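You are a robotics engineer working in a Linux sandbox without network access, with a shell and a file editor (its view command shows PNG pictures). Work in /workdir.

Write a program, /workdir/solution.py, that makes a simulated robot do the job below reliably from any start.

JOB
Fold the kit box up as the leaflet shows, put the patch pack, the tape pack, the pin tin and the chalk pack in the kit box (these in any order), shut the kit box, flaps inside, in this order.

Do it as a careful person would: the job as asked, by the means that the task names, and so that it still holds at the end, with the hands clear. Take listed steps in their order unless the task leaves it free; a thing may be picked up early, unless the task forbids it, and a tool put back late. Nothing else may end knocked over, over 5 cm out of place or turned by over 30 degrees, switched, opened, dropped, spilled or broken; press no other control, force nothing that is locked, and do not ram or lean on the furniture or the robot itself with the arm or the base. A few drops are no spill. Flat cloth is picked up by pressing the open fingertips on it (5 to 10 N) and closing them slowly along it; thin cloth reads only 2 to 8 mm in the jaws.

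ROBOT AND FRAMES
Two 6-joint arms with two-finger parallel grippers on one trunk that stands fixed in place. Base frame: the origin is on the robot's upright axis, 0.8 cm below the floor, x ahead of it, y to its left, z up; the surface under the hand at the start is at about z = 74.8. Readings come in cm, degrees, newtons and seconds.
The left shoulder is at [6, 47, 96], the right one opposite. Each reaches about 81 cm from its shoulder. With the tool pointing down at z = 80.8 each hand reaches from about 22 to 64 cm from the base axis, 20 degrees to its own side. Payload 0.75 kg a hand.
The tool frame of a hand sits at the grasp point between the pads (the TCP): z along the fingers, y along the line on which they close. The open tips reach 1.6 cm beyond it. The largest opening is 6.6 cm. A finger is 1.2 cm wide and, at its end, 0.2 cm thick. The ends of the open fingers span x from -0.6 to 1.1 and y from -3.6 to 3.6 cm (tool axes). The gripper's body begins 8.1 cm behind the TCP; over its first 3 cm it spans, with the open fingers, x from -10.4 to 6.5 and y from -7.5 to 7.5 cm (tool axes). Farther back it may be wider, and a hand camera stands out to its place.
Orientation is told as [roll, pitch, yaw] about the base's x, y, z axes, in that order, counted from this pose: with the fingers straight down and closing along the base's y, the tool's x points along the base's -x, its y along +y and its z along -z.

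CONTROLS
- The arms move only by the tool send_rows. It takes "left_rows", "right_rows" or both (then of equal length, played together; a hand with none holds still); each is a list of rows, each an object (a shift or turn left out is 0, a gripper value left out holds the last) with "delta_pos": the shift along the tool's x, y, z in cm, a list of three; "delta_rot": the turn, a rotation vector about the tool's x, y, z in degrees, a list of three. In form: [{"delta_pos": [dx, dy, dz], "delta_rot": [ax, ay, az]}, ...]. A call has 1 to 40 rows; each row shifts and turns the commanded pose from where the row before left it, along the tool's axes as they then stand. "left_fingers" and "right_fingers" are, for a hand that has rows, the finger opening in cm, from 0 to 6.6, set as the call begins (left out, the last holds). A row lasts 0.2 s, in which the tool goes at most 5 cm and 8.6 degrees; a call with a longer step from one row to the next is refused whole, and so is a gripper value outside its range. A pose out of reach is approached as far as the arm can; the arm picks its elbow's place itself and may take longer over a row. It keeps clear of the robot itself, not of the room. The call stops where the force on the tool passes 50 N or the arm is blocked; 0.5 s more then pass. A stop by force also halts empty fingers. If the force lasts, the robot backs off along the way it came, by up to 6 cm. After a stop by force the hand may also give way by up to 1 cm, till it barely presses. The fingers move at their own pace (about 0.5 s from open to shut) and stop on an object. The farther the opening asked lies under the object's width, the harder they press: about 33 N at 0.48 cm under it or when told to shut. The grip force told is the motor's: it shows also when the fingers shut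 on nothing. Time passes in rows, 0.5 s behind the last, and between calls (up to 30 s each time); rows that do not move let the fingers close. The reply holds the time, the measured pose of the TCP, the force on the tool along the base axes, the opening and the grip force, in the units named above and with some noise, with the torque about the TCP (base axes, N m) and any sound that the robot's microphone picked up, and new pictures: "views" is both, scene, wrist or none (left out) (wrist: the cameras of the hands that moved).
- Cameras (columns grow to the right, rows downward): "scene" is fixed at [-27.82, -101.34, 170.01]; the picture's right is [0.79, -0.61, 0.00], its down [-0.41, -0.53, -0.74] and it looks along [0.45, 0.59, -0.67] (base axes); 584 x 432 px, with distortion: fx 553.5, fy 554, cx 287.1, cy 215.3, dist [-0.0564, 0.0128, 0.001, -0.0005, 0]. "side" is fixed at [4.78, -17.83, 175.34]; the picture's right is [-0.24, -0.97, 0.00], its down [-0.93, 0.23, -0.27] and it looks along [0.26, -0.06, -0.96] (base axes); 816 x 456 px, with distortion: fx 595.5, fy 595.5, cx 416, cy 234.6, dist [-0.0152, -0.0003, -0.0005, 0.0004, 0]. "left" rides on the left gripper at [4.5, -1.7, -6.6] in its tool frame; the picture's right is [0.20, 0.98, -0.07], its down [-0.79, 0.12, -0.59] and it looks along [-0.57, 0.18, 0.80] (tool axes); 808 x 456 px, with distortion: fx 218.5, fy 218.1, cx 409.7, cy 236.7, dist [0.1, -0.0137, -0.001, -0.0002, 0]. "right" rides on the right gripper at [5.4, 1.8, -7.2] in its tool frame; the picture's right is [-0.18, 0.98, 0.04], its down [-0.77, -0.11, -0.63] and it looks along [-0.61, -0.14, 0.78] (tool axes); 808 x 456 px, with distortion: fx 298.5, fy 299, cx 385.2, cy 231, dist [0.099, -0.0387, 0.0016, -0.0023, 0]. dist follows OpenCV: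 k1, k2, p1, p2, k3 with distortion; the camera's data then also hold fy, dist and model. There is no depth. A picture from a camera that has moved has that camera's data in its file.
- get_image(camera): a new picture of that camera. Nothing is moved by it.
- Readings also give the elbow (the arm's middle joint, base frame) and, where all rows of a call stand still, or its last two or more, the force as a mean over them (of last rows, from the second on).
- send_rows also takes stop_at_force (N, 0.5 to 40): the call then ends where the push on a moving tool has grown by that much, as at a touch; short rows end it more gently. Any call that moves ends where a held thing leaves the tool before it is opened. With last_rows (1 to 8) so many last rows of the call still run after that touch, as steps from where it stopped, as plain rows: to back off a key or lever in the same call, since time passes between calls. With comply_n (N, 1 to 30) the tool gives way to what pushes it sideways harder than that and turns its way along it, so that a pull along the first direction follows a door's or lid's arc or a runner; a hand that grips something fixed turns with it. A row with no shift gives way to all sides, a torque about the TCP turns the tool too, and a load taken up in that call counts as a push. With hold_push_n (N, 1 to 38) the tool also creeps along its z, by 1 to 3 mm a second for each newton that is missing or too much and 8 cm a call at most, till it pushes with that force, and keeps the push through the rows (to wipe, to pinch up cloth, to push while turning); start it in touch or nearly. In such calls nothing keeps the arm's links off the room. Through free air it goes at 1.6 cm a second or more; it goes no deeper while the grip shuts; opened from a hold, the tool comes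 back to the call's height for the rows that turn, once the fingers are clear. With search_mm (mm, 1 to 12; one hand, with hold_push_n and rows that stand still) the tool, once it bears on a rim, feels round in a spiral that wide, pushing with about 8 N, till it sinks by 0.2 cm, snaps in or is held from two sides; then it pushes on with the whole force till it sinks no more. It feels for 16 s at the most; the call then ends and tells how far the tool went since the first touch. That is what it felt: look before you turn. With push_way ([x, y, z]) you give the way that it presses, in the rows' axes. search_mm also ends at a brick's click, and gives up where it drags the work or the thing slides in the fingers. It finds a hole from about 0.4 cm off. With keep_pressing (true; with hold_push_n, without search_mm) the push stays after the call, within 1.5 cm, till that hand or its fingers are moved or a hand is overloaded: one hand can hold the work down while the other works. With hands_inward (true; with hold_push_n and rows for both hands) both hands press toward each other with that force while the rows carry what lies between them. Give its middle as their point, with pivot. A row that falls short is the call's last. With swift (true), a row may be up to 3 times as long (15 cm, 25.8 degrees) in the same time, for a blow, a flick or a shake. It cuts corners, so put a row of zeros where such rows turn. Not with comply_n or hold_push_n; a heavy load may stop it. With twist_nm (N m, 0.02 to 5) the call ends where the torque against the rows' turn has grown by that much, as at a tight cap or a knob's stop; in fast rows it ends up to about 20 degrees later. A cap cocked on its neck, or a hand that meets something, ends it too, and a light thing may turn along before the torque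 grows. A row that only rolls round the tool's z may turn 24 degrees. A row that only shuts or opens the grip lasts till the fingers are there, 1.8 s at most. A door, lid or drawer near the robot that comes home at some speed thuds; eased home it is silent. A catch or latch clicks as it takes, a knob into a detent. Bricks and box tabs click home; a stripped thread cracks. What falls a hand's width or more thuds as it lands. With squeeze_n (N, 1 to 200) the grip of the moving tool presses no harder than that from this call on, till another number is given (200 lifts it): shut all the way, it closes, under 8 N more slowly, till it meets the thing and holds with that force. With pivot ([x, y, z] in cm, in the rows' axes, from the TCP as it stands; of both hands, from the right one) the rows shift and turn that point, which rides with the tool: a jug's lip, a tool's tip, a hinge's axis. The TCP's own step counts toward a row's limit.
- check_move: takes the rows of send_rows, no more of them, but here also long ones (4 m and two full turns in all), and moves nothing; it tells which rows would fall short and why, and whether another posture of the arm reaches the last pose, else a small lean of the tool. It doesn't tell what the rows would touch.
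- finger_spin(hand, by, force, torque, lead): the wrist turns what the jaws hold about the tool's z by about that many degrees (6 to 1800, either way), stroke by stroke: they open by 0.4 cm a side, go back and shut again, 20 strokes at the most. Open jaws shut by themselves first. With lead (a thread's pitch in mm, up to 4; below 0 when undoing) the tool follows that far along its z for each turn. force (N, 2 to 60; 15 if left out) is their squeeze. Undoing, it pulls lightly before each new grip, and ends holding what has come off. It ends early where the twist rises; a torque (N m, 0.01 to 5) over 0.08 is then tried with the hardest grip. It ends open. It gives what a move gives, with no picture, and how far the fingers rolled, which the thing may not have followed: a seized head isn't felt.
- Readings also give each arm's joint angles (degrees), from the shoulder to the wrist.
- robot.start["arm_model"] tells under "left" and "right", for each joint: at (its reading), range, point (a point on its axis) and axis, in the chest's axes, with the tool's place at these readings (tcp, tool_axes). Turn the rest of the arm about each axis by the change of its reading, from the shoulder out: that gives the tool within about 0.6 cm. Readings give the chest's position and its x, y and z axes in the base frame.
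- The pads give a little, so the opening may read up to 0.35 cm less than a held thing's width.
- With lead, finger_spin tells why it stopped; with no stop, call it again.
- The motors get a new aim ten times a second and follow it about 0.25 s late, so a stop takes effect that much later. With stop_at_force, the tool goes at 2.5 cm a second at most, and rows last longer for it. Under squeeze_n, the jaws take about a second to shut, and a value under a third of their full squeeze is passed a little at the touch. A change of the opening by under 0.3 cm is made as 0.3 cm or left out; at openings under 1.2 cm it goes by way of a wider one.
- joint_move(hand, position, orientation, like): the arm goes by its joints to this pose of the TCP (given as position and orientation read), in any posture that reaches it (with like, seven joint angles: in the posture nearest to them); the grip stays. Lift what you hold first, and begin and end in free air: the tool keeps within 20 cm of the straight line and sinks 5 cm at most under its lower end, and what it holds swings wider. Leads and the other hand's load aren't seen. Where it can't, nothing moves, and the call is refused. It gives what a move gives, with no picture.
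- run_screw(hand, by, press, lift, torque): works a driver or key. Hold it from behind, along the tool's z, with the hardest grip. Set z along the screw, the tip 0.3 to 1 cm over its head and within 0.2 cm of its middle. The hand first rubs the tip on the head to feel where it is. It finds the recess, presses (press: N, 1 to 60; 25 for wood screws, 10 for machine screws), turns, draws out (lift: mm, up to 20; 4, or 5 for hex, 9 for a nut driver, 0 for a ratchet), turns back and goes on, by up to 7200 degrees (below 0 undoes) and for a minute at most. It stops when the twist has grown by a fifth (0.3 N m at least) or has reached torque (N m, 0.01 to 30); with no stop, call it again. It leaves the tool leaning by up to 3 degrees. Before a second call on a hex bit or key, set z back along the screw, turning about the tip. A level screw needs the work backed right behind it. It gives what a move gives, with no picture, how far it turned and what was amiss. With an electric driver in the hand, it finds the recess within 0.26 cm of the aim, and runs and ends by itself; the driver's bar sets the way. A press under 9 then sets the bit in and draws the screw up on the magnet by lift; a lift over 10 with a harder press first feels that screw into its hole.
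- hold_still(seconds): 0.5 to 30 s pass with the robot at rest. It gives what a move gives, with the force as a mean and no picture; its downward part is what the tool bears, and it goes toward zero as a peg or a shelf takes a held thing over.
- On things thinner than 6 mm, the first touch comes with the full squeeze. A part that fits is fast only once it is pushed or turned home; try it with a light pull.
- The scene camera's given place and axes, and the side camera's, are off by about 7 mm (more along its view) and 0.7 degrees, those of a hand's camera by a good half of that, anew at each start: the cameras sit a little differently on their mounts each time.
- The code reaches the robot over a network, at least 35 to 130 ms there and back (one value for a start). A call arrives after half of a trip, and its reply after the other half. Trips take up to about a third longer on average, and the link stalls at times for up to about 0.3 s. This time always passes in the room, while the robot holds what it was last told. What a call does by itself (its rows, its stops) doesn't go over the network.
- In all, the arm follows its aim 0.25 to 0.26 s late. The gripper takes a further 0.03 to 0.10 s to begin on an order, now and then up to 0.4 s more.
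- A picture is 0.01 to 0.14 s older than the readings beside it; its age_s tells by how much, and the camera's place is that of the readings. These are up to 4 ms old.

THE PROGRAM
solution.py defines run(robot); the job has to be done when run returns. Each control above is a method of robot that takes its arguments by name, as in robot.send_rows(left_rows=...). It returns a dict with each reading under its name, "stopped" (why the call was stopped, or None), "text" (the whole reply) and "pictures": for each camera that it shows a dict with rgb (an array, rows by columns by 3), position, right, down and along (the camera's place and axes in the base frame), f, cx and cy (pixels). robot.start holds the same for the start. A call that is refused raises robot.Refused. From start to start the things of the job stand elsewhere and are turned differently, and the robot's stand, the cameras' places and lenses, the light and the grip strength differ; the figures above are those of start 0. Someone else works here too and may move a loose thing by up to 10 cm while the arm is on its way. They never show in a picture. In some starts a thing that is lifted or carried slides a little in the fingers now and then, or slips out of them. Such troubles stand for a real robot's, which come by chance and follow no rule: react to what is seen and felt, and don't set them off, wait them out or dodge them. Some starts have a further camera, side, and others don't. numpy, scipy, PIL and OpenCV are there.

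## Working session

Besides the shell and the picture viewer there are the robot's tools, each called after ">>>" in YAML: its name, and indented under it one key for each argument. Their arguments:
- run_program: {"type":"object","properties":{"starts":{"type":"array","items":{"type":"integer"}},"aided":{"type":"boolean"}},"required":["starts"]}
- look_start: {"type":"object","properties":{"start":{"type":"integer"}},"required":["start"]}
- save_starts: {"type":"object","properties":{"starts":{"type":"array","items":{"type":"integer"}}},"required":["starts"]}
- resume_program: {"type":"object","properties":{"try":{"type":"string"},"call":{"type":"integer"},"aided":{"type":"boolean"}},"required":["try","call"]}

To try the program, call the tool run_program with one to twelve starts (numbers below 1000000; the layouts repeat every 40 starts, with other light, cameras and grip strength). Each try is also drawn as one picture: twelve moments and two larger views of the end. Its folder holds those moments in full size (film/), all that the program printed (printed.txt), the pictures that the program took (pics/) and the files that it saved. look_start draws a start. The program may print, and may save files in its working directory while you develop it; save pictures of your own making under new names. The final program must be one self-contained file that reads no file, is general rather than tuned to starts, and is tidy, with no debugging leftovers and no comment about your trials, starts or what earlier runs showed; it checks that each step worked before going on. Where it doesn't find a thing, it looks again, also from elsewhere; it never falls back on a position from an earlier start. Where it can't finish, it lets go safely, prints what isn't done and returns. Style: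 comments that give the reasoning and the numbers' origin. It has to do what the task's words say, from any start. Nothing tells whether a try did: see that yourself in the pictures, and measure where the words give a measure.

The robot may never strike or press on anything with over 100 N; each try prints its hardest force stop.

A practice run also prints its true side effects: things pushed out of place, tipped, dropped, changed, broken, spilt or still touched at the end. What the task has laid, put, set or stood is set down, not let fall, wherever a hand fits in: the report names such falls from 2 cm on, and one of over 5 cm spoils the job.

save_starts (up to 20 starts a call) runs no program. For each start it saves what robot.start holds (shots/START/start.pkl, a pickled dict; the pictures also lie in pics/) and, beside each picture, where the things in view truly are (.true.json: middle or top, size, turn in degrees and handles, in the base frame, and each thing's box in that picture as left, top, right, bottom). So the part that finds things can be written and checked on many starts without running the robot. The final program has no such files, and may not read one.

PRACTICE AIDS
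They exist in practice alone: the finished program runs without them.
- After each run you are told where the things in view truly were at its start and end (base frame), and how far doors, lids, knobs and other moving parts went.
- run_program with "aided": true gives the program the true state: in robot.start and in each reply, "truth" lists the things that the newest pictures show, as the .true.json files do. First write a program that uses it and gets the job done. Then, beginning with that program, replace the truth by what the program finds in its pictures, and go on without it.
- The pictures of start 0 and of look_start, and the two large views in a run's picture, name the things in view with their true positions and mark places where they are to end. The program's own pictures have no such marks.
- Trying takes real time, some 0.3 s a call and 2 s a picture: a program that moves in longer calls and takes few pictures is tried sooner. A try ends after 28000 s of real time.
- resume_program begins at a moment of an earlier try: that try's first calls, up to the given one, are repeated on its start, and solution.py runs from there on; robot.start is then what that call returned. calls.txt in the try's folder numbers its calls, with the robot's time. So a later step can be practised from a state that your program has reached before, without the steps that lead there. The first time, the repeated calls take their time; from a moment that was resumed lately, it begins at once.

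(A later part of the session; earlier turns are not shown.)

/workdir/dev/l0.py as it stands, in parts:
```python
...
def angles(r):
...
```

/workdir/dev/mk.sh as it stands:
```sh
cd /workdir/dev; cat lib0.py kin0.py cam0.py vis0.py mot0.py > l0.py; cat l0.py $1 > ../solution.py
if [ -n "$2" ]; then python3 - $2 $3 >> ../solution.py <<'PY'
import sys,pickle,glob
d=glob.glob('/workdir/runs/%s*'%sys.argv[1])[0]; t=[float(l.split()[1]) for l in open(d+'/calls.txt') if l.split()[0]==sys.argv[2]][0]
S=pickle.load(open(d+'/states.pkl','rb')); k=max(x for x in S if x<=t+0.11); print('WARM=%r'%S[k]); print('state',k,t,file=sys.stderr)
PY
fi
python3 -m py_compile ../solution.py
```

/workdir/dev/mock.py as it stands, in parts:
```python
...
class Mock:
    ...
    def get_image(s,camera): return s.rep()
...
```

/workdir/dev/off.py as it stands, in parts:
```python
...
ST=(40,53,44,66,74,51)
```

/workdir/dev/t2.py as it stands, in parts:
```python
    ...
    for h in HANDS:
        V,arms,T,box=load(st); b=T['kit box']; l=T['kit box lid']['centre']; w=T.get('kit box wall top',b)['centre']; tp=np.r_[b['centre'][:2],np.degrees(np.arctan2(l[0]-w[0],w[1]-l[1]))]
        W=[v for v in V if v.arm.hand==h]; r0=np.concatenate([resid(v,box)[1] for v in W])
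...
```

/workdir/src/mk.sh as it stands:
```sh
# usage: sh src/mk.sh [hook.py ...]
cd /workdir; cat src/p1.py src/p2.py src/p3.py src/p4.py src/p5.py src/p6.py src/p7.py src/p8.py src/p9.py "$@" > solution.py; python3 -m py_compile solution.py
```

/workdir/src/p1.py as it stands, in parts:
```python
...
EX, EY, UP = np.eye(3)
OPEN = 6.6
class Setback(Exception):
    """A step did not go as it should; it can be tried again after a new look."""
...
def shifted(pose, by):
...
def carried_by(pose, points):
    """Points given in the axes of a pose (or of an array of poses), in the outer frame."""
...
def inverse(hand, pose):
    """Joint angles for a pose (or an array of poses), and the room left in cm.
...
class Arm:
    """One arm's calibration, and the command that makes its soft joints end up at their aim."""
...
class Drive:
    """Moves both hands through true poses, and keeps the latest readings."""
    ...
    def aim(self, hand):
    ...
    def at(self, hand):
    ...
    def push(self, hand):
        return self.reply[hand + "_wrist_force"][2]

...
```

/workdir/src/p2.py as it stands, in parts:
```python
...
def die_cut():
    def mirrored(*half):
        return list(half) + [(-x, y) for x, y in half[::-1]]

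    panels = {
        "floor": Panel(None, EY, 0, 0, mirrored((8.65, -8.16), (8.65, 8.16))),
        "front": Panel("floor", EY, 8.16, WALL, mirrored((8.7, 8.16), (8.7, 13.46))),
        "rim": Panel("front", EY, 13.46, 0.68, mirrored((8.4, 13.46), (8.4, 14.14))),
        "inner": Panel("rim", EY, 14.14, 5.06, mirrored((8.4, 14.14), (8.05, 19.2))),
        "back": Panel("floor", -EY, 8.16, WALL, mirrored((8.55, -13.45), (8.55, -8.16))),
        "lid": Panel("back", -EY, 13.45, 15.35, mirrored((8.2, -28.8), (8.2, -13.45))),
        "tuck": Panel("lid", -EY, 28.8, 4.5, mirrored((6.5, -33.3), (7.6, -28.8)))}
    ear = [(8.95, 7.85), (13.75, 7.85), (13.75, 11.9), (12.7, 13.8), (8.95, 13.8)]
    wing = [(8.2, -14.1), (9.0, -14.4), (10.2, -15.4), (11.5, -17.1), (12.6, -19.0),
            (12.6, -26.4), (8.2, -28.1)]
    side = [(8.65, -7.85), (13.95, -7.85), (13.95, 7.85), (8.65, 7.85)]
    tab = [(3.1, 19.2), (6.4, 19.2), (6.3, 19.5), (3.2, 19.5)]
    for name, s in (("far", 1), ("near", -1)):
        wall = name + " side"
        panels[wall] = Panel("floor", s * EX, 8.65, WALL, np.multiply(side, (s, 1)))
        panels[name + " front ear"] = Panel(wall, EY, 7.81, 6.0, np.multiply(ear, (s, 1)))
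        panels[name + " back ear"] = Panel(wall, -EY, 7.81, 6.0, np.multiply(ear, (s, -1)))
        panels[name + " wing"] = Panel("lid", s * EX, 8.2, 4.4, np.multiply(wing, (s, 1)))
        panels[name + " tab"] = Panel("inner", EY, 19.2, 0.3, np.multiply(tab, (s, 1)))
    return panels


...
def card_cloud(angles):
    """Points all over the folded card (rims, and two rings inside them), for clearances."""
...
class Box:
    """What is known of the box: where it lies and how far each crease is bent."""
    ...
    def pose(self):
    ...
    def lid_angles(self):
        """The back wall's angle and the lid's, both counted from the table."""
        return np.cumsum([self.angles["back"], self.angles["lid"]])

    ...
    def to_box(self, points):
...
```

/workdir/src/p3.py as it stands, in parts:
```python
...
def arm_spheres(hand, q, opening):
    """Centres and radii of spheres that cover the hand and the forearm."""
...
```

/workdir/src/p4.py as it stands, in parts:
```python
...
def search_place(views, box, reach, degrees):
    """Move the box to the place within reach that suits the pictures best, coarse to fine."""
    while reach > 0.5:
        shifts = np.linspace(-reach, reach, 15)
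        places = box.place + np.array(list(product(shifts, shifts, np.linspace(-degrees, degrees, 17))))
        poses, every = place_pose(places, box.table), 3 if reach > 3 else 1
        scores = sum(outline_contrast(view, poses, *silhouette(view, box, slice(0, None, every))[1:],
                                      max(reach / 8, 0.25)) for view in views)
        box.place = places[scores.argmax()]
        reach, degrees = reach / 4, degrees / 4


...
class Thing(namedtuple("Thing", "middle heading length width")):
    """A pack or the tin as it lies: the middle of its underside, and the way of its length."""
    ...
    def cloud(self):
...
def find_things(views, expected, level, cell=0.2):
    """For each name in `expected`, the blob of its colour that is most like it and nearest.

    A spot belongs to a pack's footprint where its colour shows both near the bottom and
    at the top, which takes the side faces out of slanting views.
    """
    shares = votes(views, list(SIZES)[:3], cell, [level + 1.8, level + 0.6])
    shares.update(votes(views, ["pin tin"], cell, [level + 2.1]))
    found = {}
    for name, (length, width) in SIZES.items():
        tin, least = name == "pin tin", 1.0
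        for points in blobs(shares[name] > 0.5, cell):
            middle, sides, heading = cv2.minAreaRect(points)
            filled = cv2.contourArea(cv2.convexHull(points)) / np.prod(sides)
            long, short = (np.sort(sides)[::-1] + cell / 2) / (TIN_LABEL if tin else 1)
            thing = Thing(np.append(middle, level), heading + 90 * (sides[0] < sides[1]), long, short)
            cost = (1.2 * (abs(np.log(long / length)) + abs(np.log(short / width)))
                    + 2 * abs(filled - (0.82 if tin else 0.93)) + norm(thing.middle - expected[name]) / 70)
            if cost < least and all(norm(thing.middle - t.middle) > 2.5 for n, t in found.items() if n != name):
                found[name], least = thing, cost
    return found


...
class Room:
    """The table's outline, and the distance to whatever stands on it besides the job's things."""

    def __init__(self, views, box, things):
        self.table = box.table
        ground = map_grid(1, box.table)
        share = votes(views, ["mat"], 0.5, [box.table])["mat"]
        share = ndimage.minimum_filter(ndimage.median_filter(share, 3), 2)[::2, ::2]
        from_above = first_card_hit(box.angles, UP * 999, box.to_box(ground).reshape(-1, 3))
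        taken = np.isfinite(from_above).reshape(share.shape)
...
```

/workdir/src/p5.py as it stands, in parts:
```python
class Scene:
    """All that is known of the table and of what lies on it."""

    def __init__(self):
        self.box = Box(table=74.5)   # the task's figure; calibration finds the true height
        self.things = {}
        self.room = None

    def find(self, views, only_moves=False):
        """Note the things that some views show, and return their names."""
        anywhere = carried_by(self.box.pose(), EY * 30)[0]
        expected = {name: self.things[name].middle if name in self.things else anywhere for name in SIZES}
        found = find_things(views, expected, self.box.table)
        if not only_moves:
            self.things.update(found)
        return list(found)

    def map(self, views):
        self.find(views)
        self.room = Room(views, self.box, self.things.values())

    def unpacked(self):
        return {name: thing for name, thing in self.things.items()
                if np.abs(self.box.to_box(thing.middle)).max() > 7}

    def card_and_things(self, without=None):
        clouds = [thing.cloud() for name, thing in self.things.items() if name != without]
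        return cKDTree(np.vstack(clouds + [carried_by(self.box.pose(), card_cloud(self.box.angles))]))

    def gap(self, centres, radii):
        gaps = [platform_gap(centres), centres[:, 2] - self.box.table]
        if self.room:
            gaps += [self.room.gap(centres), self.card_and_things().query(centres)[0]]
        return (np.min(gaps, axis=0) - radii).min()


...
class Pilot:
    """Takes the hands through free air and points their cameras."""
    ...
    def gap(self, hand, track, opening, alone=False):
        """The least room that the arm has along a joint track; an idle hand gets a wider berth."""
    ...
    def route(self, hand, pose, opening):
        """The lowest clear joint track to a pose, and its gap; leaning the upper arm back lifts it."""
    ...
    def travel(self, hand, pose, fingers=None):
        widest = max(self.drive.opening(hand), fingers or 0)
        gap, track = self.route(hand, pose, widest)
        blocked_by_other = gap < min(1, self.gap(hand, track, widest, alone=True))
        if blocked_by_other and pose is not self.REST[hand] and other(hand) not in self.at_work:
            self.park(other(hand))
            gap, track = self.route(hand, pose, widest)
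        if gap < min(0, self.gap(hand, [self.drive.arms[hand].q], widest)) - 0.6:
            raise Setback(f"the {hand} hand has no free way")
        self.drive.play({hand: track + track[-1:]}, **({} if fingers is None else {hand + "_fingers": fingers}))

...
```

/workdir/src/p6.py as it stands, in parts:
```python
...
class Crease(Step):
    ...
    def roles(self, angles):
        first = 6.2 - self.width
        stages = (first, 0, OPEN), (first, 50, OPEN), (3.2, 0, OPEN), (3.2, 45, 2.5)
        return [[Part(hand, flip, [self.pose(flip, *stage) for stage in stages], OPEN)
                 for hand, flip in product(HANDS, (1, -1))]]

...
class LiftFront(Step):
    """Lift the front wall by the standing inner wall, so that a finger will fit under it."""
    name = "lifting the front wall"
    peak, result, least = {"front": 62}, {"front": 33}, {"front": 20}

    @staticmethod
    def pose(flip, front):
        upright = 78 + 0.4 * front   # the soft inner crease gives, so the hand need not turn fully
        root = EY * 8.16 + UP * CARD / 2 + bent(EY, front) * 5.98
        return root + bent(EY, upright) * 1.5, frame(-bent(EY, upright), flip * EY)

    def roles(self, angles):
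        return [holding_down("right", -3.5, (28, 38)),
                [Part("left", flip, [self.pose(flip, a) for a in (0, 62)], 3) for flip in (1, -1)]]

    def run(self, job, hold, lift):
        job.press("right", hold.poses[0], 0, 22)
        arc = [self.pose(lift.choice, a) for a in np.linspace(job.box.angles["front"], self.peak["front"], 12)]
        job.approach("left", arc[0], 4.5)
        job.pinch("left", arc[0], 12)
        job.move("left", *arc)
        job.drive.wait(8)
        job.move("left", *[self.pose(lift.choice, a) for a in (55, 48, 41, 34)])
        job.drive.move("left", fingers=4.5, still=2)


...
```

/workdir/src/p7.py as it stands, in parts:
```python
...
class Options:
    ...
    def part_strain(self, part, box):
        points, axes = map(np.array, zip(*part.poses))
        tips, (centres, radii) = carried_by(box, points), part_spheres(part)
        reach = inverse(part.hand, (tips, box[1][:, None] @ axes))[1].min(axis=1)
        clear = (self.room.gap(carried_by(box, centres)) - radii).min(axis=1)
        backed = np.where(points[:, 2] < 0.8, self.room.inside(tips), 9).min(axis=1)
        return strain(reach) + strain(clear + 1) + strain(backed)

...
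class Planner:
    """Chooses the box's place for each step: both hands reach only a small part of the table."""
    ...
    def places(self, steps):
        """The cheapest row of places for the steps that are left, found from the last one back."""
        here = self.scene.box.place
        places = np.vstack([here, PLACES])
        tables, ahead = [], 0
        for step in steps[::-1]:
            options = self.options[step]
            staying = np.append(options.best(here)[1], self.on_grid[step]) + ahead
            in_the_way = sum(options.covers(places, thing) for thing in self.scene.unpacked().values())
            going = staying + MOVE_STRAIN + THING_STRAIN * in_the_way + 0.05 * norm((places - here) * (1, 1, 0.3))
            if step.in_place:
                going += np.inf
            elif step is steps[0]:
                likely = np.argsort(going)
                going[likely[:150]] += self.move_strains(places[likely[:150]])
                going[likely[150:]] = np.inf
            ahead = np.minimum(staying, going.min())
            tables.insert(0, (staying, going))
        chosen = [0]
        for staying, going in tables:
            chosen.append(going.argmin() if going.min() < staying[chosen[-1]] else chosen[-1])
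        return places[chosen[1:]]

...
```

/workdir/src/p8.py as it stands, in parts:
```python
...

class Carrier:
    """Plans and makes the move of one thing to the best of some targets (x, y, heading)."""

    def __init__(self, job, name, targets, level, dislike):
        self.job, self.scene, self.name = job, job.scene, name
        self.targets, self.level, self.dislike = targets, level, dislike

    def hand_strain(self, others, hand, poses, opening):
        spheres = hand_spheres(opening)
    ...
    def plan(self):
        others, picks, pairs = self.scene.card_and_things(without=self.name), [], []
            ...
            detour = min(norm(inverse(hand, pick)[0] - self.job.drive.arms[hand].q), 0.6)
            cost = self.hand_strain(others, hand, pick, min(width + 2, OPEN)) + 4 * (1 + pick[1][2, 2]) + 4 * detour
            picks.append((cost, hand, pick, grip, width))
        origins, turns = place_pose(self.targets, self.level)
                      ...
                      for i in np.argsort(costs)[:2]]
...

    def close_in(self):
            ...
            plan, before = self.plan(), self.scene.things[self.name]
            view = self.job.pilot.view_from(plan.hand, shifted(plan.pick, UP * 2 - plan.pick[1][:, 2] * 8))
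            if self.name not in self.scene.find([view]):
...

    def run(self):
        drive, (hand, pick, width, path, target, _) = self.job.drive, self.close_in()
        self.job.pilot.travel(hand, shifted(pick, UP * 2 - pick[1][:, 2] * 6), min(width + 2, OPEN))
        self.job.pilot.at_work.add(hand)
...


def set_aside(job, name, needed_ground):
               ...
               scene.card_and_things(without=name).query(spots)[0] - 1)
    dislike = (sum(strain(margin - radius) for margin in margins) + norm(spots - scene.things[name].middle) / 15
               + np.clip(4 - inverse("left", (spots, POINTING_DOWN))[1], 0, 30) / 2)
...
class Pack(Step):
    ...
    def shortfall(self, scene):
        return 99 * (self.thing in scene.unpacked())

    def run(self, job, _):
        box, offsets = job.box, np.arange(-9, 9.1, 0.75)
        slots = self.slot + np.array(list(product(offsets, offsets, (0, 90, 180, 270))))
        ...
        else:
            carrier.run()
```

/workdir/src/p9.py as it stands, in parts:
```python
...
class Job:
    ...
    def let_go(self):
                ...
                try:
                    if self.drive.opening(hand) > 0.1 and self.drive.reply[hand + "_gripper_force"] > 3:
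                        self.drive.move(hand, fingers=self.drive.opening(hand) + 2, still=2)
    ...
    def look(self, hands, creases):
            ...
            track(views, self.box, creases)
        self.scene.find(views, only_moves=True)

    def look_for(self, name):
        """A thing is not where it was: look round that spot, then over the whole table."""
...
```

```bash
cd /workdir && cat > dev/hook.py <<'EOF'


# ======== dev hook
import pickle, time, zlib, base64, os, traceback
np.set_printoptions(precision=1, suppress=True, linewidth=200)
USE_TRUTH = globals().get('USE_TRUTH', False)
VERBOSE = globals().get('VERBOSE', ())
WARM = globals().get('WARM')
STOP_AFTER = globals().get('STOP_AFTER')
TN = {'front': 'front wall', 'rim': 'wall top', 'inner': 'inner wall', 'back': 'back wall', 'lid': 'lid', 'tuck': 'lid flap'}
for a, b in (('far', 'left'), ('near', 'right')):
    TN.update({a + ' side': b + ' side', a + ' front ear': b + ' front ear', a + ' back ear': b + ' back ear', a + ' wing': b + ' lid wing'})
def short(n): return ''.join(w[0] for w in n.split()) if ' ' in n else n[:2]
TRUTH, LOG, LAST = {}, {}, {}
def true_angles(): return {n: TRUTH['kit box ' + t]['now'] for n, t in TN.items() if 'kit box ' + t in TRUTH}
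def dump(kind, data):
    with open('log.pkl', 'ab') as f: pickle.dump((kind, data), f)
def packed_views(views):
    return [dict({k: v for k, v in w.__dict__.items() if k in ('q', 'focal', 'centre')}, arm=w.arm.hand, rgb=cv2.imencode('.png', w.rgb)[1], clear=cv2.imencode('.png', w.clear)[1]) for w in views]
def arms_state(job): return {h: (a.offset, a.mount, list(a.mat_colours)) for h, a in job.drive.arms.items()}
_take = Drive.take
def take(self, reply):
    _take(self, reply); TRUTH.update({t['name']: dict(t, t=reply['t']) for t in reply.get('truth') or []})
    for l in reply['text'].split('\n'):
        if l.startswith('heard'): print('   [%d] %s' % (reply['t'], l))
Drive.take = take
def peek(job):
    if 'truth' in job.drive.robot.start or TRUTH:
        r = job.drive.robot.get_image(camera='side' if 'side' in LOG.get('cams', ()) else 'scene')
        TRUTH.update({t['name']: dict(t, t=r['t']) for t in r.get('truth') or []})
def changed():
    A = true_angles(); s = ' '.join('%s=%d' % (short(n), v) for n, v in A.items() if abs(v - LAST.get(n, 0)) > 2.5)
    LAST.update({n: v for n, v in A.items() if abs(v - LAST.get(n, 0)) > 2.5}); return s
_move, _wait = Drive.move_both, Drive.wait
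def report(d, tag, hands):
    job = LOG['job']
    if job.left_to_do and job.pilot.at_work and any(v in job.left_to_do[0].name for v in VERBOSE):
        peek(job); B = job.box.pose()[1]
        print('     ', tag, *['%s %s e%s F%s w%.2f/%d' % (h[0], job.box.to_box(d.at(h)[0]), (d.at(h)[0] - d.aim(h)[0]) @ B, np.round(np.array(d.reply[h + '_wrist_force']) @ B).astype(int), d.opening(h), d.reply[h + '_gripper_force']) for h in hands], changed())
def move_both(self, paths, *a, **k): _move(self, paths, *a, **k); LOG['hands'] = list(paths); report(self, 'm', paths)
def wait(self, s): _wait(self, s); report(self, 'w', LOG['hands'])
Drive.move_both, Drive.wait = move_both, wait
_track = track
def track(views, box, creases, *a):
    job = LOG['job']; peek(job); before = (box.place.copy(), dict(box.angles), box.table); A = true_angles()
    dump('look', dict(views=packed_views(views), arms=arms_state(job), before=before, creases=creases, args=a, truth=dict(TRUTH), t=job.drive.reply['t'], step=job.left_to_do[0].name if job.left_to_do else 'end', things={n: tuple(t) for n, t in job.scene.things.items()}))
    if USE_TRUTH:
        box.angles.update(A); share = _track(views, box, [])
    else: share = _track(views, box, creases, *a)
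    print('   [%d] look %.2f %s d%s' % (job.drive.reply['t'], share, box.place, box.place - before[0]), *['%s=%d%s' % (short(n), box.angles[n], '(%d)' % A[n] if n in A and not USE_TRUTH else '') for n in creases], '|', changed())
    return share
_find = Scene.find
def find(self, views, *a, **k):
    job = LOG['job']; before = {n: tuple(t) for n, t in self.things.items()}; r = _find(self, views, *a, **k)
    if not k: dump('find', dict(views=packed_views(views), arms=arms_state(job), before=(self.box.place.copy(), dict(self.box.angles), self.box.table), things=before, truth=dict(TRUTH), t=job.drive.reply['t']))
    return r
Scene.find = find
_was = was_moved
def was_moved(view, box):
    job = LOG['job']; dump('near', dict(views=packed_views([view]), arms=arms_state(job), before=(box.place.copy(), dict(box.angles), box.table), truth=dict(TRUTH), t=job.drive.reply['t'], step=job.left_to_do[0].name))
    return _was(view, box)
def save_state(job):
    S = job.scene; room = dict(S.room.__dict__); room['distance'] = np.packbits(room['distance'] <= 0), room['distance'].shape
    dump('state', dict(t=job.drive.reply['t'], left=len(job.left_to_do), name=job.left_to_do[0].name, arms={h: a.__dict__ for h, a in job.drive.arms.items()}, box=S.box.__dict__, things={n: tuple(t) for n, t in S.things.items()}, room=room, cams=LOG['cams'], reply={k: v for k, v in job.drive.reply.items() if k not in ('pictures', 'truth')}))
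def load_scene(S, W):
    S.box.__dict__.update(W['box']); S.things = {n: Thing(*t) for n, t in W['things'].items()}
    S.room = Room.__new__(Room); S.room.__dict__.update(W['room']); bits, shape = S.room.distance; solid = np.unpackbits(bits)[:np.prod(shape)].reshape(shape) > 0
    S.room.distance = np.float32(ndimage.distance_transform_edt(~solid) - ndimage.distance_transform_edt(solid))
_carry = Job.carry_out
def carry_out(self, step):
    save_state(self); _carry(self, step)
    if STOP_AFTER and STOP_AFTER in step.name: self.left_to_do.pop(0); save_state(self); raise SystemError('dev stop')
Job.carry_out = carry_out
_init = Job.__init__
def init(self, robot):
    LOG['job'] = self; LOG['cams'] = list(robot.start.get('pictures') or ())
    if not WARM: return _init(self, robot)
    W = pickle.loads(zlib.decompress(base64.b64decode(WARM))); LOG['cams'] = W['cams']
    Arm.__init__ = lambda s, hand, reply: s.__dict__.update(W['arms'][hand])
    _init(self, robot); self.drive.reply = W['reply']; load_scene(self.scene, W); self.left_to_do = STEPS[[s.name for s in STEPS].index(W['name']):]
    def survey(): self.planner = Planner(self.scene, self.left_to_do)
    self.survey = survey
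Job.__init__ = init
_run = run
def run(robot):
    t0 = time.time()
    try: _run(robot)
    except SystemError as e: print(e)
    print('sim %d real %d' % (LOG['job'].drive.reply['t'], time.time() - t0))
EOF
cat > dev/dry2.py <<'EOF'
# kinematic dry run of the whole job on stored surveys
exec(open('/workdir/dev/t2.py').read().split("if __name__")[0]); load2=load
exec(open('/workdir/dev/mock.py').read().split("if __name__")[0])
RealView=View
for st in [int(a) for a in sys.argv[1:]] or ST:
    View=RealView; V,arms,T,box=load2(st); m=Mock(st%40); job=Job(m); job.scene.box.__dict__.update(box.__dict__); job.scene.map(V)
    View=lambda *a:None; was_moved=lambda *a:False; track=lambda *a:1; job.scene.find=lambda *a,**k:list(SIZES)
    job.survey=lambda:setattr(job,'planner',Planner(job.scene,STEPS)); d=job.drive
    d.push=lambda h:-d.arms[h].force[2]/0.7
    def opening(h):
        w=d.reply[h+'_opening']; f=sys._getframe(1)
        while f and f.f_code.co_name=='<listcomp>': f=f.f_back
        if w<0.3 and f.f_code.co_name=='lever': return 6.2
        if w<0.3 and 'width' in f.f_locals: return f.f_locals['width']
        return w
    d.opening=opening; t0=time.time(); out=[]; pr=print; print=lambda *a:out.append(' '.join(map(str,a)))
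    try: job.run()
    except Setback as e: print('  FAIL',e)
    print=pr; print(st,m.n,'calls',int(m.t),'s cpu',int(time.time()-t0)); print('  ',''.join(o.strip()+'; ' if o.startswith(' ') else '<'+''.join(x[:2] for x in o.split()[-2:])+'>' for o in out if 'moving the box' not in o))
EOF
python3 dev/dry2.py 2>&1 | tail -30
```

```text
40 84 calls 116 s cpu 9
   <fasi>the right hand is held 1.5 cm off its aim; the right hand is held 1.5 cm off its aim; the right hand is held 1.5 cm off its aim; the right hand is held 1.5 cm off its aim; the right hand is held 1.5 cm off its aim; the right hand is held 1.5 cm off its aim; the right hand is held 1.5 cm off its aim; FAIL folding up the far side did not succeed; 
53 107 calls 188 s cpu 10
   <fasi>setting the pin tin aside; the left hand is held 1.6 cm off its aim; the left hand is held 1.6 cm off its aim; the left hand is held 1.6 cm off its aim; the left hand is held 1.6 cm off its aim; the left hand is held 1.6 cm off its aim; the left hand is held 1.6 cm off its aim; the left hand is held 1.6 cm off its aim; FAIL folding up the far side did not succeed; 
44 91 calls 119 s cpu 13
   <fasi>setting the tape pack aside; the left hand is held 1.9 cm off its aim; setting the tape pack aside; the left hand is held 1.9 cm off its aim; setting the tape pack aside; the left hand is held 1.9 cm off its aim; setting the tape pack aside; the left hand is held 1.9 cm off its aim; setting the tape pack aside; the left hand is held 1.9 cm off its aim; setting the tape pack aside; the left hand is held 1.9 cm off its aim; setting the tape pack aside; the left hand is held 1.9 cm off its aim; FAIL folding up the far side did not succeed; 
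66 84 calls 115 s cpu 10
   <fasi>the right hand is held 1.8 cm off its aim; the right hand is held 1.8 cm off its aim; the right hand is held 1.8 cm off its aim; the right hand is held 1.8 cm off its aim; the right hand is held 1.8 cm off its aim; the right hand is held 1.8 cm off its aim; the right hand is held 1.8 cm off its aim; FAIL folding up the far side did not succeed; 
74 84 calls 114 s cpu 9
   <fasi>the right hand is held 1.6 cm off its aim; the right hand is held 1.6 cm off its aim; the right hand is held 1.6 cm off its aim; the right hand is held 1.6 cm off its aim; the right hand is held 1.6 cm off its aim; the right hand is held 1.6 cm off its aim; the right hand is held 1.6 cm off its aim; FAIL folding up the far side did not succeed; 
51 84 calls 123 s cpu 12
   <fasi>setting the patch pack aside; the left hand is held 1.3 cm off its aim; setting the patch pack aside; the left hand is held 1.3 cm off its aim; setting the patch pack aside; the left hand is held 1.3 cm off its aim; setting the patch pack aside; the left hand is held 1.3 cm off its aim; setting the patch pack aside; the left hand is held 1.3 cm off its aim; setting the patch pack aside; the left hand is held 1.3 cm off its aim; setting the patch pack aside; the left hand is held 1.3 cm off its aim; FAIL folding up the far side did not succeed; 
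```

```bash
cd /workdir && sed -i 's/^RealView=View/RealView=View; JOINT_BAND=JOINT_BAND_PER_LOAD=JOINT_GIVE=JOINT_SAG=np.zeros(6)/' dev/dry2.py && (python3 dev/dry2.py 40 53 44 > /tmp/a.txt 2>&1 & python3 dev/dry2.py 66 74 51 > /tmp/b.txt 2>&1; wait); cat /tmp/a.txt /tmp/b.txt | cut -c1-700
```

```text
40 119 calls 172 s cpu 10
   <fasi>a pose is out of the right hand's reach; a pose is out of the right hand's reach; a pose is out of the right hand's reach; a pose is out of the right hand's reach; a pose is out of the right hand's reach; a pose is out of the right hand's reach; a pose is out of the right hand's reach; FAIL folding up the far side did not succeed; 
53 451 calls 813 s cpu 17
   <fasi>setting the pin tin aside; <nesi><thin><baea><baea><frea><frea><frwa><frwa><frwa><newi><fawi>a pose is out of the right hand's reach; a pose is out of the right hand's reach; a pose is out of the right hand's reach; a pose is out of the right hand's reach; a pose is out of the right hand's reach; a pose is out of the right hand's reach; a pose is out of the right hand's reach; FAIL folding up the far wing did not succeed; 
44 131 calls 196 s cpu 10
   <fasi>setting the tape pack aside; a pose is out of the right hand's reach; a pose is out of the right hand's reach; a pose is out of the right hand's reach; a pose is out of the right hand's reach; a pose is out of the right hand's reach; a pose is out of the right hand's reach; a pose is out of the right hand's reach; FAIL folding up the far side did not succeed; 
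66 119 calls 164 s cpu 10
   <fasi>a pose is out of the right hand's reach; a pose is out of the right hand's reach; a pose is out of the right hand's reach; a pose is out of the right hand's reach; a pose is out of the right hand's reach; a pose is out of the right hand's reach; a pose is out of the right hand's reach; FAIL folding up the far side did not succeed; 
74 119 calls 167 s cpu 9
   <fasi>a pose is out of the right hand's reach; a pose is out of the right hand's reach; a pose is out of the right hand's reach; a pose is out of the right hand's reach; a pose is out of the right hand's reach; a pose is out of the right hand's reach; a pose is out of the right hand's reach; FAIL folding up the far side did not succeed; 
51 170 calls 271 s cpu 12
   <fasi>setting the patch pack aside; setting the chalk pack aside; a pose is out of the right hand's reach; a pose is out of the right hand's reach; a pose is out of the right hand's reach; a pose is out of the right hand's reach; a pose is out of the right hand's reach; a pose is out of the right hand's reach; a pose is out of the right hand's reach; FAIL folding up the far side did not succeed; 
```

```bash
cd /workdir && cat >> dev/off.py <<'EOF'
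_solve=Arm.solve
def solve(self,pose):
    q,room=inverse(self.hand,pose)
    if room<-0.5: print('  REACH',np.degrees(q).round(),pose[0],[f.name for f in __import__('traceback').extract_stack()[-7:-2]])
    return _solve(self,pose)
Arm.solve=solve
EOF
python3 dev/dry2.py 66 | cut -c1-400
```

```text
66 119 calls 164 s cpu 10
   <fasi>REACH [ 44.  34. 105. -40.  32. 176.] [ 44.72 -19.61  75.23] ['carry_out', 'run', 'lever', 'move', 'move']; a pose is out of the right hand's reach; REACH [ 44.  34. 105. -40.  32. 176.] [ 44.72 -19.61  75.23] ['carry_out', 'run', 'lever', 'move', 'move']; a pose is out of the right hand's reach; REACH [ 44.  34. 105. -40.  32. 176.] [ 44.72 -19.61  75.23] ['carry_out', 'run', 'lever', 'm
```

```bash
cd /workdir && python3 - <<'EOF'
p='/workdir/src/p7.py'; s=open(p).read()
s=s.replace('''        reach = inverse(part.hand, (tips, box[1][:, None] @ axes))[1].min(axis=1)
''','''        q, reach = inverse(part.hand, (tips, box[1][:, None] @ axes))
        rolls_over = (np.abs(np.diff(q[..., 5])) > np.pi).any(axis=1)   # through the wrist's end stop
        reach = reach.min(axis=1) - 20 * rolls_over
''')
open(p,'w').write(s)
p='/workdir/src/p6.py'; s=open(p).read()
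s=s.replace("stages = (first, 0, OPEN), (first, 50, OPEN),","stages = (first, 0, OPEN), (first, 30, OPEN), (first, 50, OPEN),")
open(p,'w').write(s)
EOF
cat > dev/dry.sh <<'EOF'
cd /workdir; (python3 dev/dry2.py 40 53 44 > /tmp/a.txt 2>&1 & python3 dev/dry2.py 66 74 51 > /tmp/b.txt 2>&1; wait); cat /tmp/a.txt /tmp/b.txt | sed 's/setting the \([a-z]*\) [a-z]* aside; /\1 /g' | cut -c1-450
EOF
sh dev/dry.sh
```

```text
40 465 calls 959 s cpu 24
   <fasi><nesi><thin>pin chalk patch <baea><baea><frea><frea><frwa><frwa><frwa><newi><fawi><thtu><thli><tapa>the left hand has no free way; the left hand has no free way; the left hand has no free way; the left hand has no free way; the left hand has no free way; the left hand has no free way; FAIL packing the tape pack did not succeed; 
53 545 calls 1113 s cpu 22
   <fasi>pin <nesi><thin><baea><baea><frea><frea><frwa><frwa><frwa><newi><fawi><thtu><thli><tapa><piti><papa><chpa><wiin><thli>
44 533 calls 1098 s cpu 23
   <fasi>tape <nesi><thin><baea>patch <baea><frea>pin <frea><frwa><frwa><frwa><newi><fawi><thtu><thli><tapa><piti><papa><chpa><wiin><thli>
66 561 calls 1145 s cpu 25
   <fasi><nesi><thin><baea>patch <baea><frea>tape <frea><frwa><frwa><frwa><newi><fawi><thtu><thli><tapa><piti><papa><chpa><wiin><thli>tape patch 
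74 547 calls 1118 s cpu 24
   <fasi><nesi><thin><baea>tape <baea><frea><frea><frwa><frwa><frwa><newi><fawi><thtu><thli><tapa><piti><papa><chpa><wiin><thli>tape patch 
51 597 calls 1263 s cpu 27
   <fasi>patch chalk <nesi><thin><baea><baea><frea><frea><frwa><frwa><frwa><newi><fawi><thtu><thli>pin <tapa><piti><papa><chpa><wiin><thli>tape pin patch 
```

```bash
cd /workdir && python3 - <<'EOF'
p='/workdir/src/p5.py'; s=open(p).read()
a=s.index('class Scene'); b=s.index('    def gap(self, centres')
s=s[:a]+'''class Scene:
    """All that is known of the table and of what lies on it."""

    def __init__(self):
        self.box = Box(table=74.5)   # the task's figure; calibration finds the true height
        self.things = {}             # those on the table, in the base frame
        self.packed = {}             # those in the box, in its frame
        self.room = None

    def find(self, views):
        """Note where some views show the things that are not packed, and return their names."""
        anywhere = carried_by(self.box.pose(), EY * 30)[0]
        expected = {name: self.things[name].middle if name in self.things else anywhere
                    for name in SIZES if name not in self.packed}
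        found = find_things(views, expected, self.box.table)
        self.things.update(found)
        return list(found)

    def map(self, views):
        self.find(views)
        self.room = Room(views, self.box, self.things.values())

    def card_and_things(self, without=None):
        in_box = np.vstack([card_cloud(self.box.angles)] + [thing.cloud() for thing in self.packed.values()])
        on_table = [thing.cloud() for name, thing in self.things.items() if name != without]
        return cKDTree(np.vstack(on_table + [carried_by(self.box.pose(), in_box)]))

'''+s[b:]
s=s.replace('''            raise Setback(f"the {hand} hand has no free way")''','''            raise Setback(f"the {hand} hand has no free way to {pose[0].round().tolist()}")''')
open(p,'w').write(s)
p='/workdir/src/p4.py'; s=open(p).read()
s=s.replace('''    for name, (length, width) in SIZES.items():
        tin, least = name == "pin tin", 1.0''','''    for name in expected:
        (length, width), tin, least = SIZES[name], name == "pin tin", 1.0''')
open(p,'w').write(s)
for n in '789':
    p='/workdir/src/p%s.py'%n; s=open(p).read()
    s=s.replace('self.thing in scene.unpacked()','self.thing not in scene.packed').replace('scene.unpacked()','scene.things').replace('''        self.scene.find(views, only_moves=True)
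''','')
    s=s.replace('''        else:
            carrier.run()
''','''        else:
            carrier.run()
            thing = job.scene.things.pop(self.thing)
            job.scene.packed[self.thing] = thing._replace(
                middle=box.to_box(thing.middle), heading=thing.heading - box.place[2])
''').replace('''        box, offsets = job.box,''','''        if self.thing not in job.scene.things:
            job.look_for(self.thing)
        box, offsets = job.box,''')
    open(p,'w').write(s)
p='/workdir/dev/hook.py'; s=open(p).read()
s=s.replace("room=room, cams","packed={n: tuple(t) for n, t in S.packed.items()}, room=room, cams").replace("    S.room = Room.__new__","    S.packed = {n: Thing(*t) for n, t in W['packed'].items()}; S.room = Room.__new__")
open(p,'w').write(s)
EOF
cat >> dev/off.py <<'EOF'
_plan=Carrier.plan
def plan(self):
    p=_plan(self)
    if os.environ.get('V'): print(' plan',self.name,p.hand,p.pick[0],p.pick[1][:,2],p.target,round(p.strain,1))
    return p
Carrier.plan=plan
EOF
V=1 python3 dev/dry2.py 40 | tr ';' '\n' | uniq | cut -c1-200 | head -30
```

```text
40 465 calls 959 s cpu 23
   <fasi><nesi><thin>setting the pin tin aside
 plan pin tin left [35.75  5.75 75.23] [ 0.  0. -1.] [ 42.  51. 120.] 5.4
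 plan pin tin left [35.75  5.75 75.23] [ 0.  0. -1.] [ 42.  51. 120.] 4.2
 setting the chalk pack aside
 plan chalk pack left [32.75 -6.46 75.25] [ 0.13 -0.22 -0.97] [36. 33.  0.] 7.1
 plan chalk pack left [32.75 -6.46 75.25] [ 0.13 -0.22 -0.97] [36. 33.  0.] 5.8
 setting the patch pack aside
 plan patch pack right [ 53.85 -11.95  75.32] [ 0.35  0.35 -0.87] [ 58.  -7. 120.] 13.6
 plan patch pack right [ 53.85 -11.95  75.32] [ 0.35  0.35 -0.87] [ 58.  -7. 120.] 12.7
 <baea><baea><frea><frea><frwa><frwa><frwa><newi><fawi><thtu><thli><tapa>plan tape pack left [49.4  -1.75 75.32] [-0.   -0.5  -0.87] [31.25  4.9   0.  ] 4.9
 plan tape pack left [49.4  -1.75 75.32] [-0.   -0.5  -0.87] [31.25  4.9   0.  ] 4.9
 plan tape pack left [49.4  -1.75 75.32] [-0.   -0.5  -0.87] [31.25  4.9   0.  ] 3.9
 the left hand has no free way to [49.0, 1.0, 83.0]
 plan tape pack left [49.4  -1.75 75.32] [-0.   -0.5  -0.87] [31.25  4.9   0.  ] 4.9
 plan tape pack left [49.4  -1.75 75.32] [-0.   -0.5  -0.87] [31.25  4.9   0.  ] 3.9
 the left hand has no free way to [49.0, 1.0, 83.0]
 plan tape pack left [49.4  -1.75 75.32] [-0.   -0.5  -0.87] [31.25  4.9   0.  ] 4.9
 plan tape pack left [49.4  -1.75 75.32] [-0.   -0.5  -0.87] [31.25  4.9   0.  ] 3.9
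 the left hand has no free way to [49.0, 1.0, 83.0]
 plan tape pack left [49.4  -1.75 75.32] [-0.   -0.5  -0.87] [31.25  4.9   0.  ] 4.9
 plan tape pack left [49.4  -1.75 75.32] [-0.   -0.5  -0.87] [31.25  4.9   0.  ] 3.9
 the left hand has no free way to [49.0, 1.0, 83.0]
 plan tape pack left [49.4  -1.75 75.32] [-0.   -0.5  -0.87] [31.25  4.9   0.  ] 4.9
 plan tape pack left [49.4  -1.75 75.32] [-0.   -0.5  -0.87] [31.25  4.9   0.  ] 3.9
 the left hand has no free way to [49.0, 1.0, 83.0]
 plan tape pack left [49.4  -1.75 75.32] [-0.   -0.5  -0.87] [31.25  4.9   0.  ] 4.9
 plan tape pack left [49.4  -1.75 75.32] [-0.   -0.5  -0.87] [31.25  4.9   0.  ] 3.9
 the left hand has no free way to [49.0, 1.0, 83.0]
 FAIL packing the tape pack did not succeed
```

```bash
cd /workdir && cat >> dev/off.py <<'EOF'
_travel=Pilot.travel
def travel(self,hand,pose,fingers=None):
    try: _travel(self,hand,pose,fingers)
    except Setback:
        for q in (self.drive.arms[hand].q,inverse(hand,pose)[0]):
            c,r=arm_spheres(hand,q,OPEN); S=self.scene; G=np.array([S.room.gap(c),S.card_and_things().query(c)[0],c[:,2]-S.box.table])-r
            print(' WAY',G.min(1),G.argmin(1),round(self.gap(hand,[q],OPEN),1),round(self.route(hand,pose,OPEN)[0],1))
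        raise
Pilot.travel=travel
EOF
python3 dev/dry2.py 40 | tr ';' '\n' | uniq | cut -c1-200 | head -8
```

```text
40 465 calls 959 s cpu 24
   <fasi><nesi><thin>setting the pin tin aside
 setting the chalk pack aside
 setting the patch pack aside
 <baea><baea><frea><frea><frwa><frwa><frwa><newi><fawi><thtu><thli><tapa>WAY [ 0.55  5.69 10.25] [ 6 16 13] 0.5 -0.6
 WAY [-0.65  4.3   8.52] [ 6 16 13] -0.6 -0.6
 the left hand has no free way to [49.0, 1.0, 83.0]
 WAY [ 0.55  5.69 10.25] [ 6 16 13] 0.5 -0.6
```

```bash
cd /workdir && python3 - <<'EOF'
p='/workdir/src/p8.py'; s=open(p).read()
s=s.replace('''class Carrier:''','''def before_pick(pick):
    """From here the thing shows between the open fingers."""
    return shifted(pick, UP * 2 - pick[1][:, 2] * 7)


class Carrier:''')
s=s.replace('''            cost = self.hand_strain(others, hand, pick, min(width + 2, OPEN)) + 4 * (1 + pick[1][2, 2]) + 4 * detour
            picks.append((cost, hand, pick, grip, width))''','''            cost = max(self.hand_strain(others, hand, pose, min(width + 2, OPEN)) for pose in (pick, before_pick(pick)))
            picks.append((cost + 4 * (1 + pick[1][2, 2]) + 4 * detour, hand, pick, grip, width))''')
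s=s.replace("shifted(plan.pick, UP * 2 - plan.pick[1][:, 2] * 8)","before_pick(plan.pick)").replace("shifted(pick, UP * 2 - pick[1][:, 2] * 6)","before_pick(pick)")
s=s.replace("middle) / 15","middle) / 8")
open(p,'w').write(s)
EOF
sh dev/dry.sh; printf 'USE_TRUTH=True\nSTOP_AFTER="seating"\n' > /tmp/o.py; sh src/mk.sh /tmp/o.py dev/hook.py
```

```text
40 540 calls 1150 s cpu 24
   <fasi><nesi><thin>pin chalk patch <baea><baea><frea><frea><frwa><frwa><frwa><newi><fawi><thtu><thli><tapa><piti><papa><chpa><wiin><thli>
53 545 calls 1115 s cpu 22
   <fasi>pin <nesi><thin><baea><baea><frea><frea><frwa><frwa><frwa><newi><fawi><thtu><thli><tapa><piti><papa><chpa><wiin><thli>
44 532 calls 1094 s cpu 22
   <fasi>tape <nesi><thin><baea>patch <baea><frea>pin <frea><frwa><frwa><frwa><newi><fawi><thtu><thli><tapa><piti><papa><chpa><wiin><thli>
66 540 calls 1100 s cpu 22
   <fasi><nesi><thin><baea>patch <baea><frea>tape <frea><frwa><frwa><frwa><newi><fawi><thtu><thli><tapa><piti><papa><chpa><wiin><thli>
74 526 calls 1076 s cpu 22
   <fasi><nesi><thin><baea>tape <baea><frea><frea><frwa><frwa><frwa><newi><fawi><thtu><thli><tapa><piti><papa><chpa><wiin><thli>
51 560 calls 1159 s cpu 23
   <fasi>patch chalk <nesi><thin><baea><baea><frea><frea><frwa><frwa><frwa><newi><fawi><thtu><thli>pin <tapa><piti><papa><chpa><wiin><thli>
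```

```bash
cd /workdir
printf 'USE_TRUTH=True\nVERBOSE=("ing",)\n' > /tmp/o.py; sh src/mk.sh /tmp/o.py dev/hook.py
```

```text
(no output)
```

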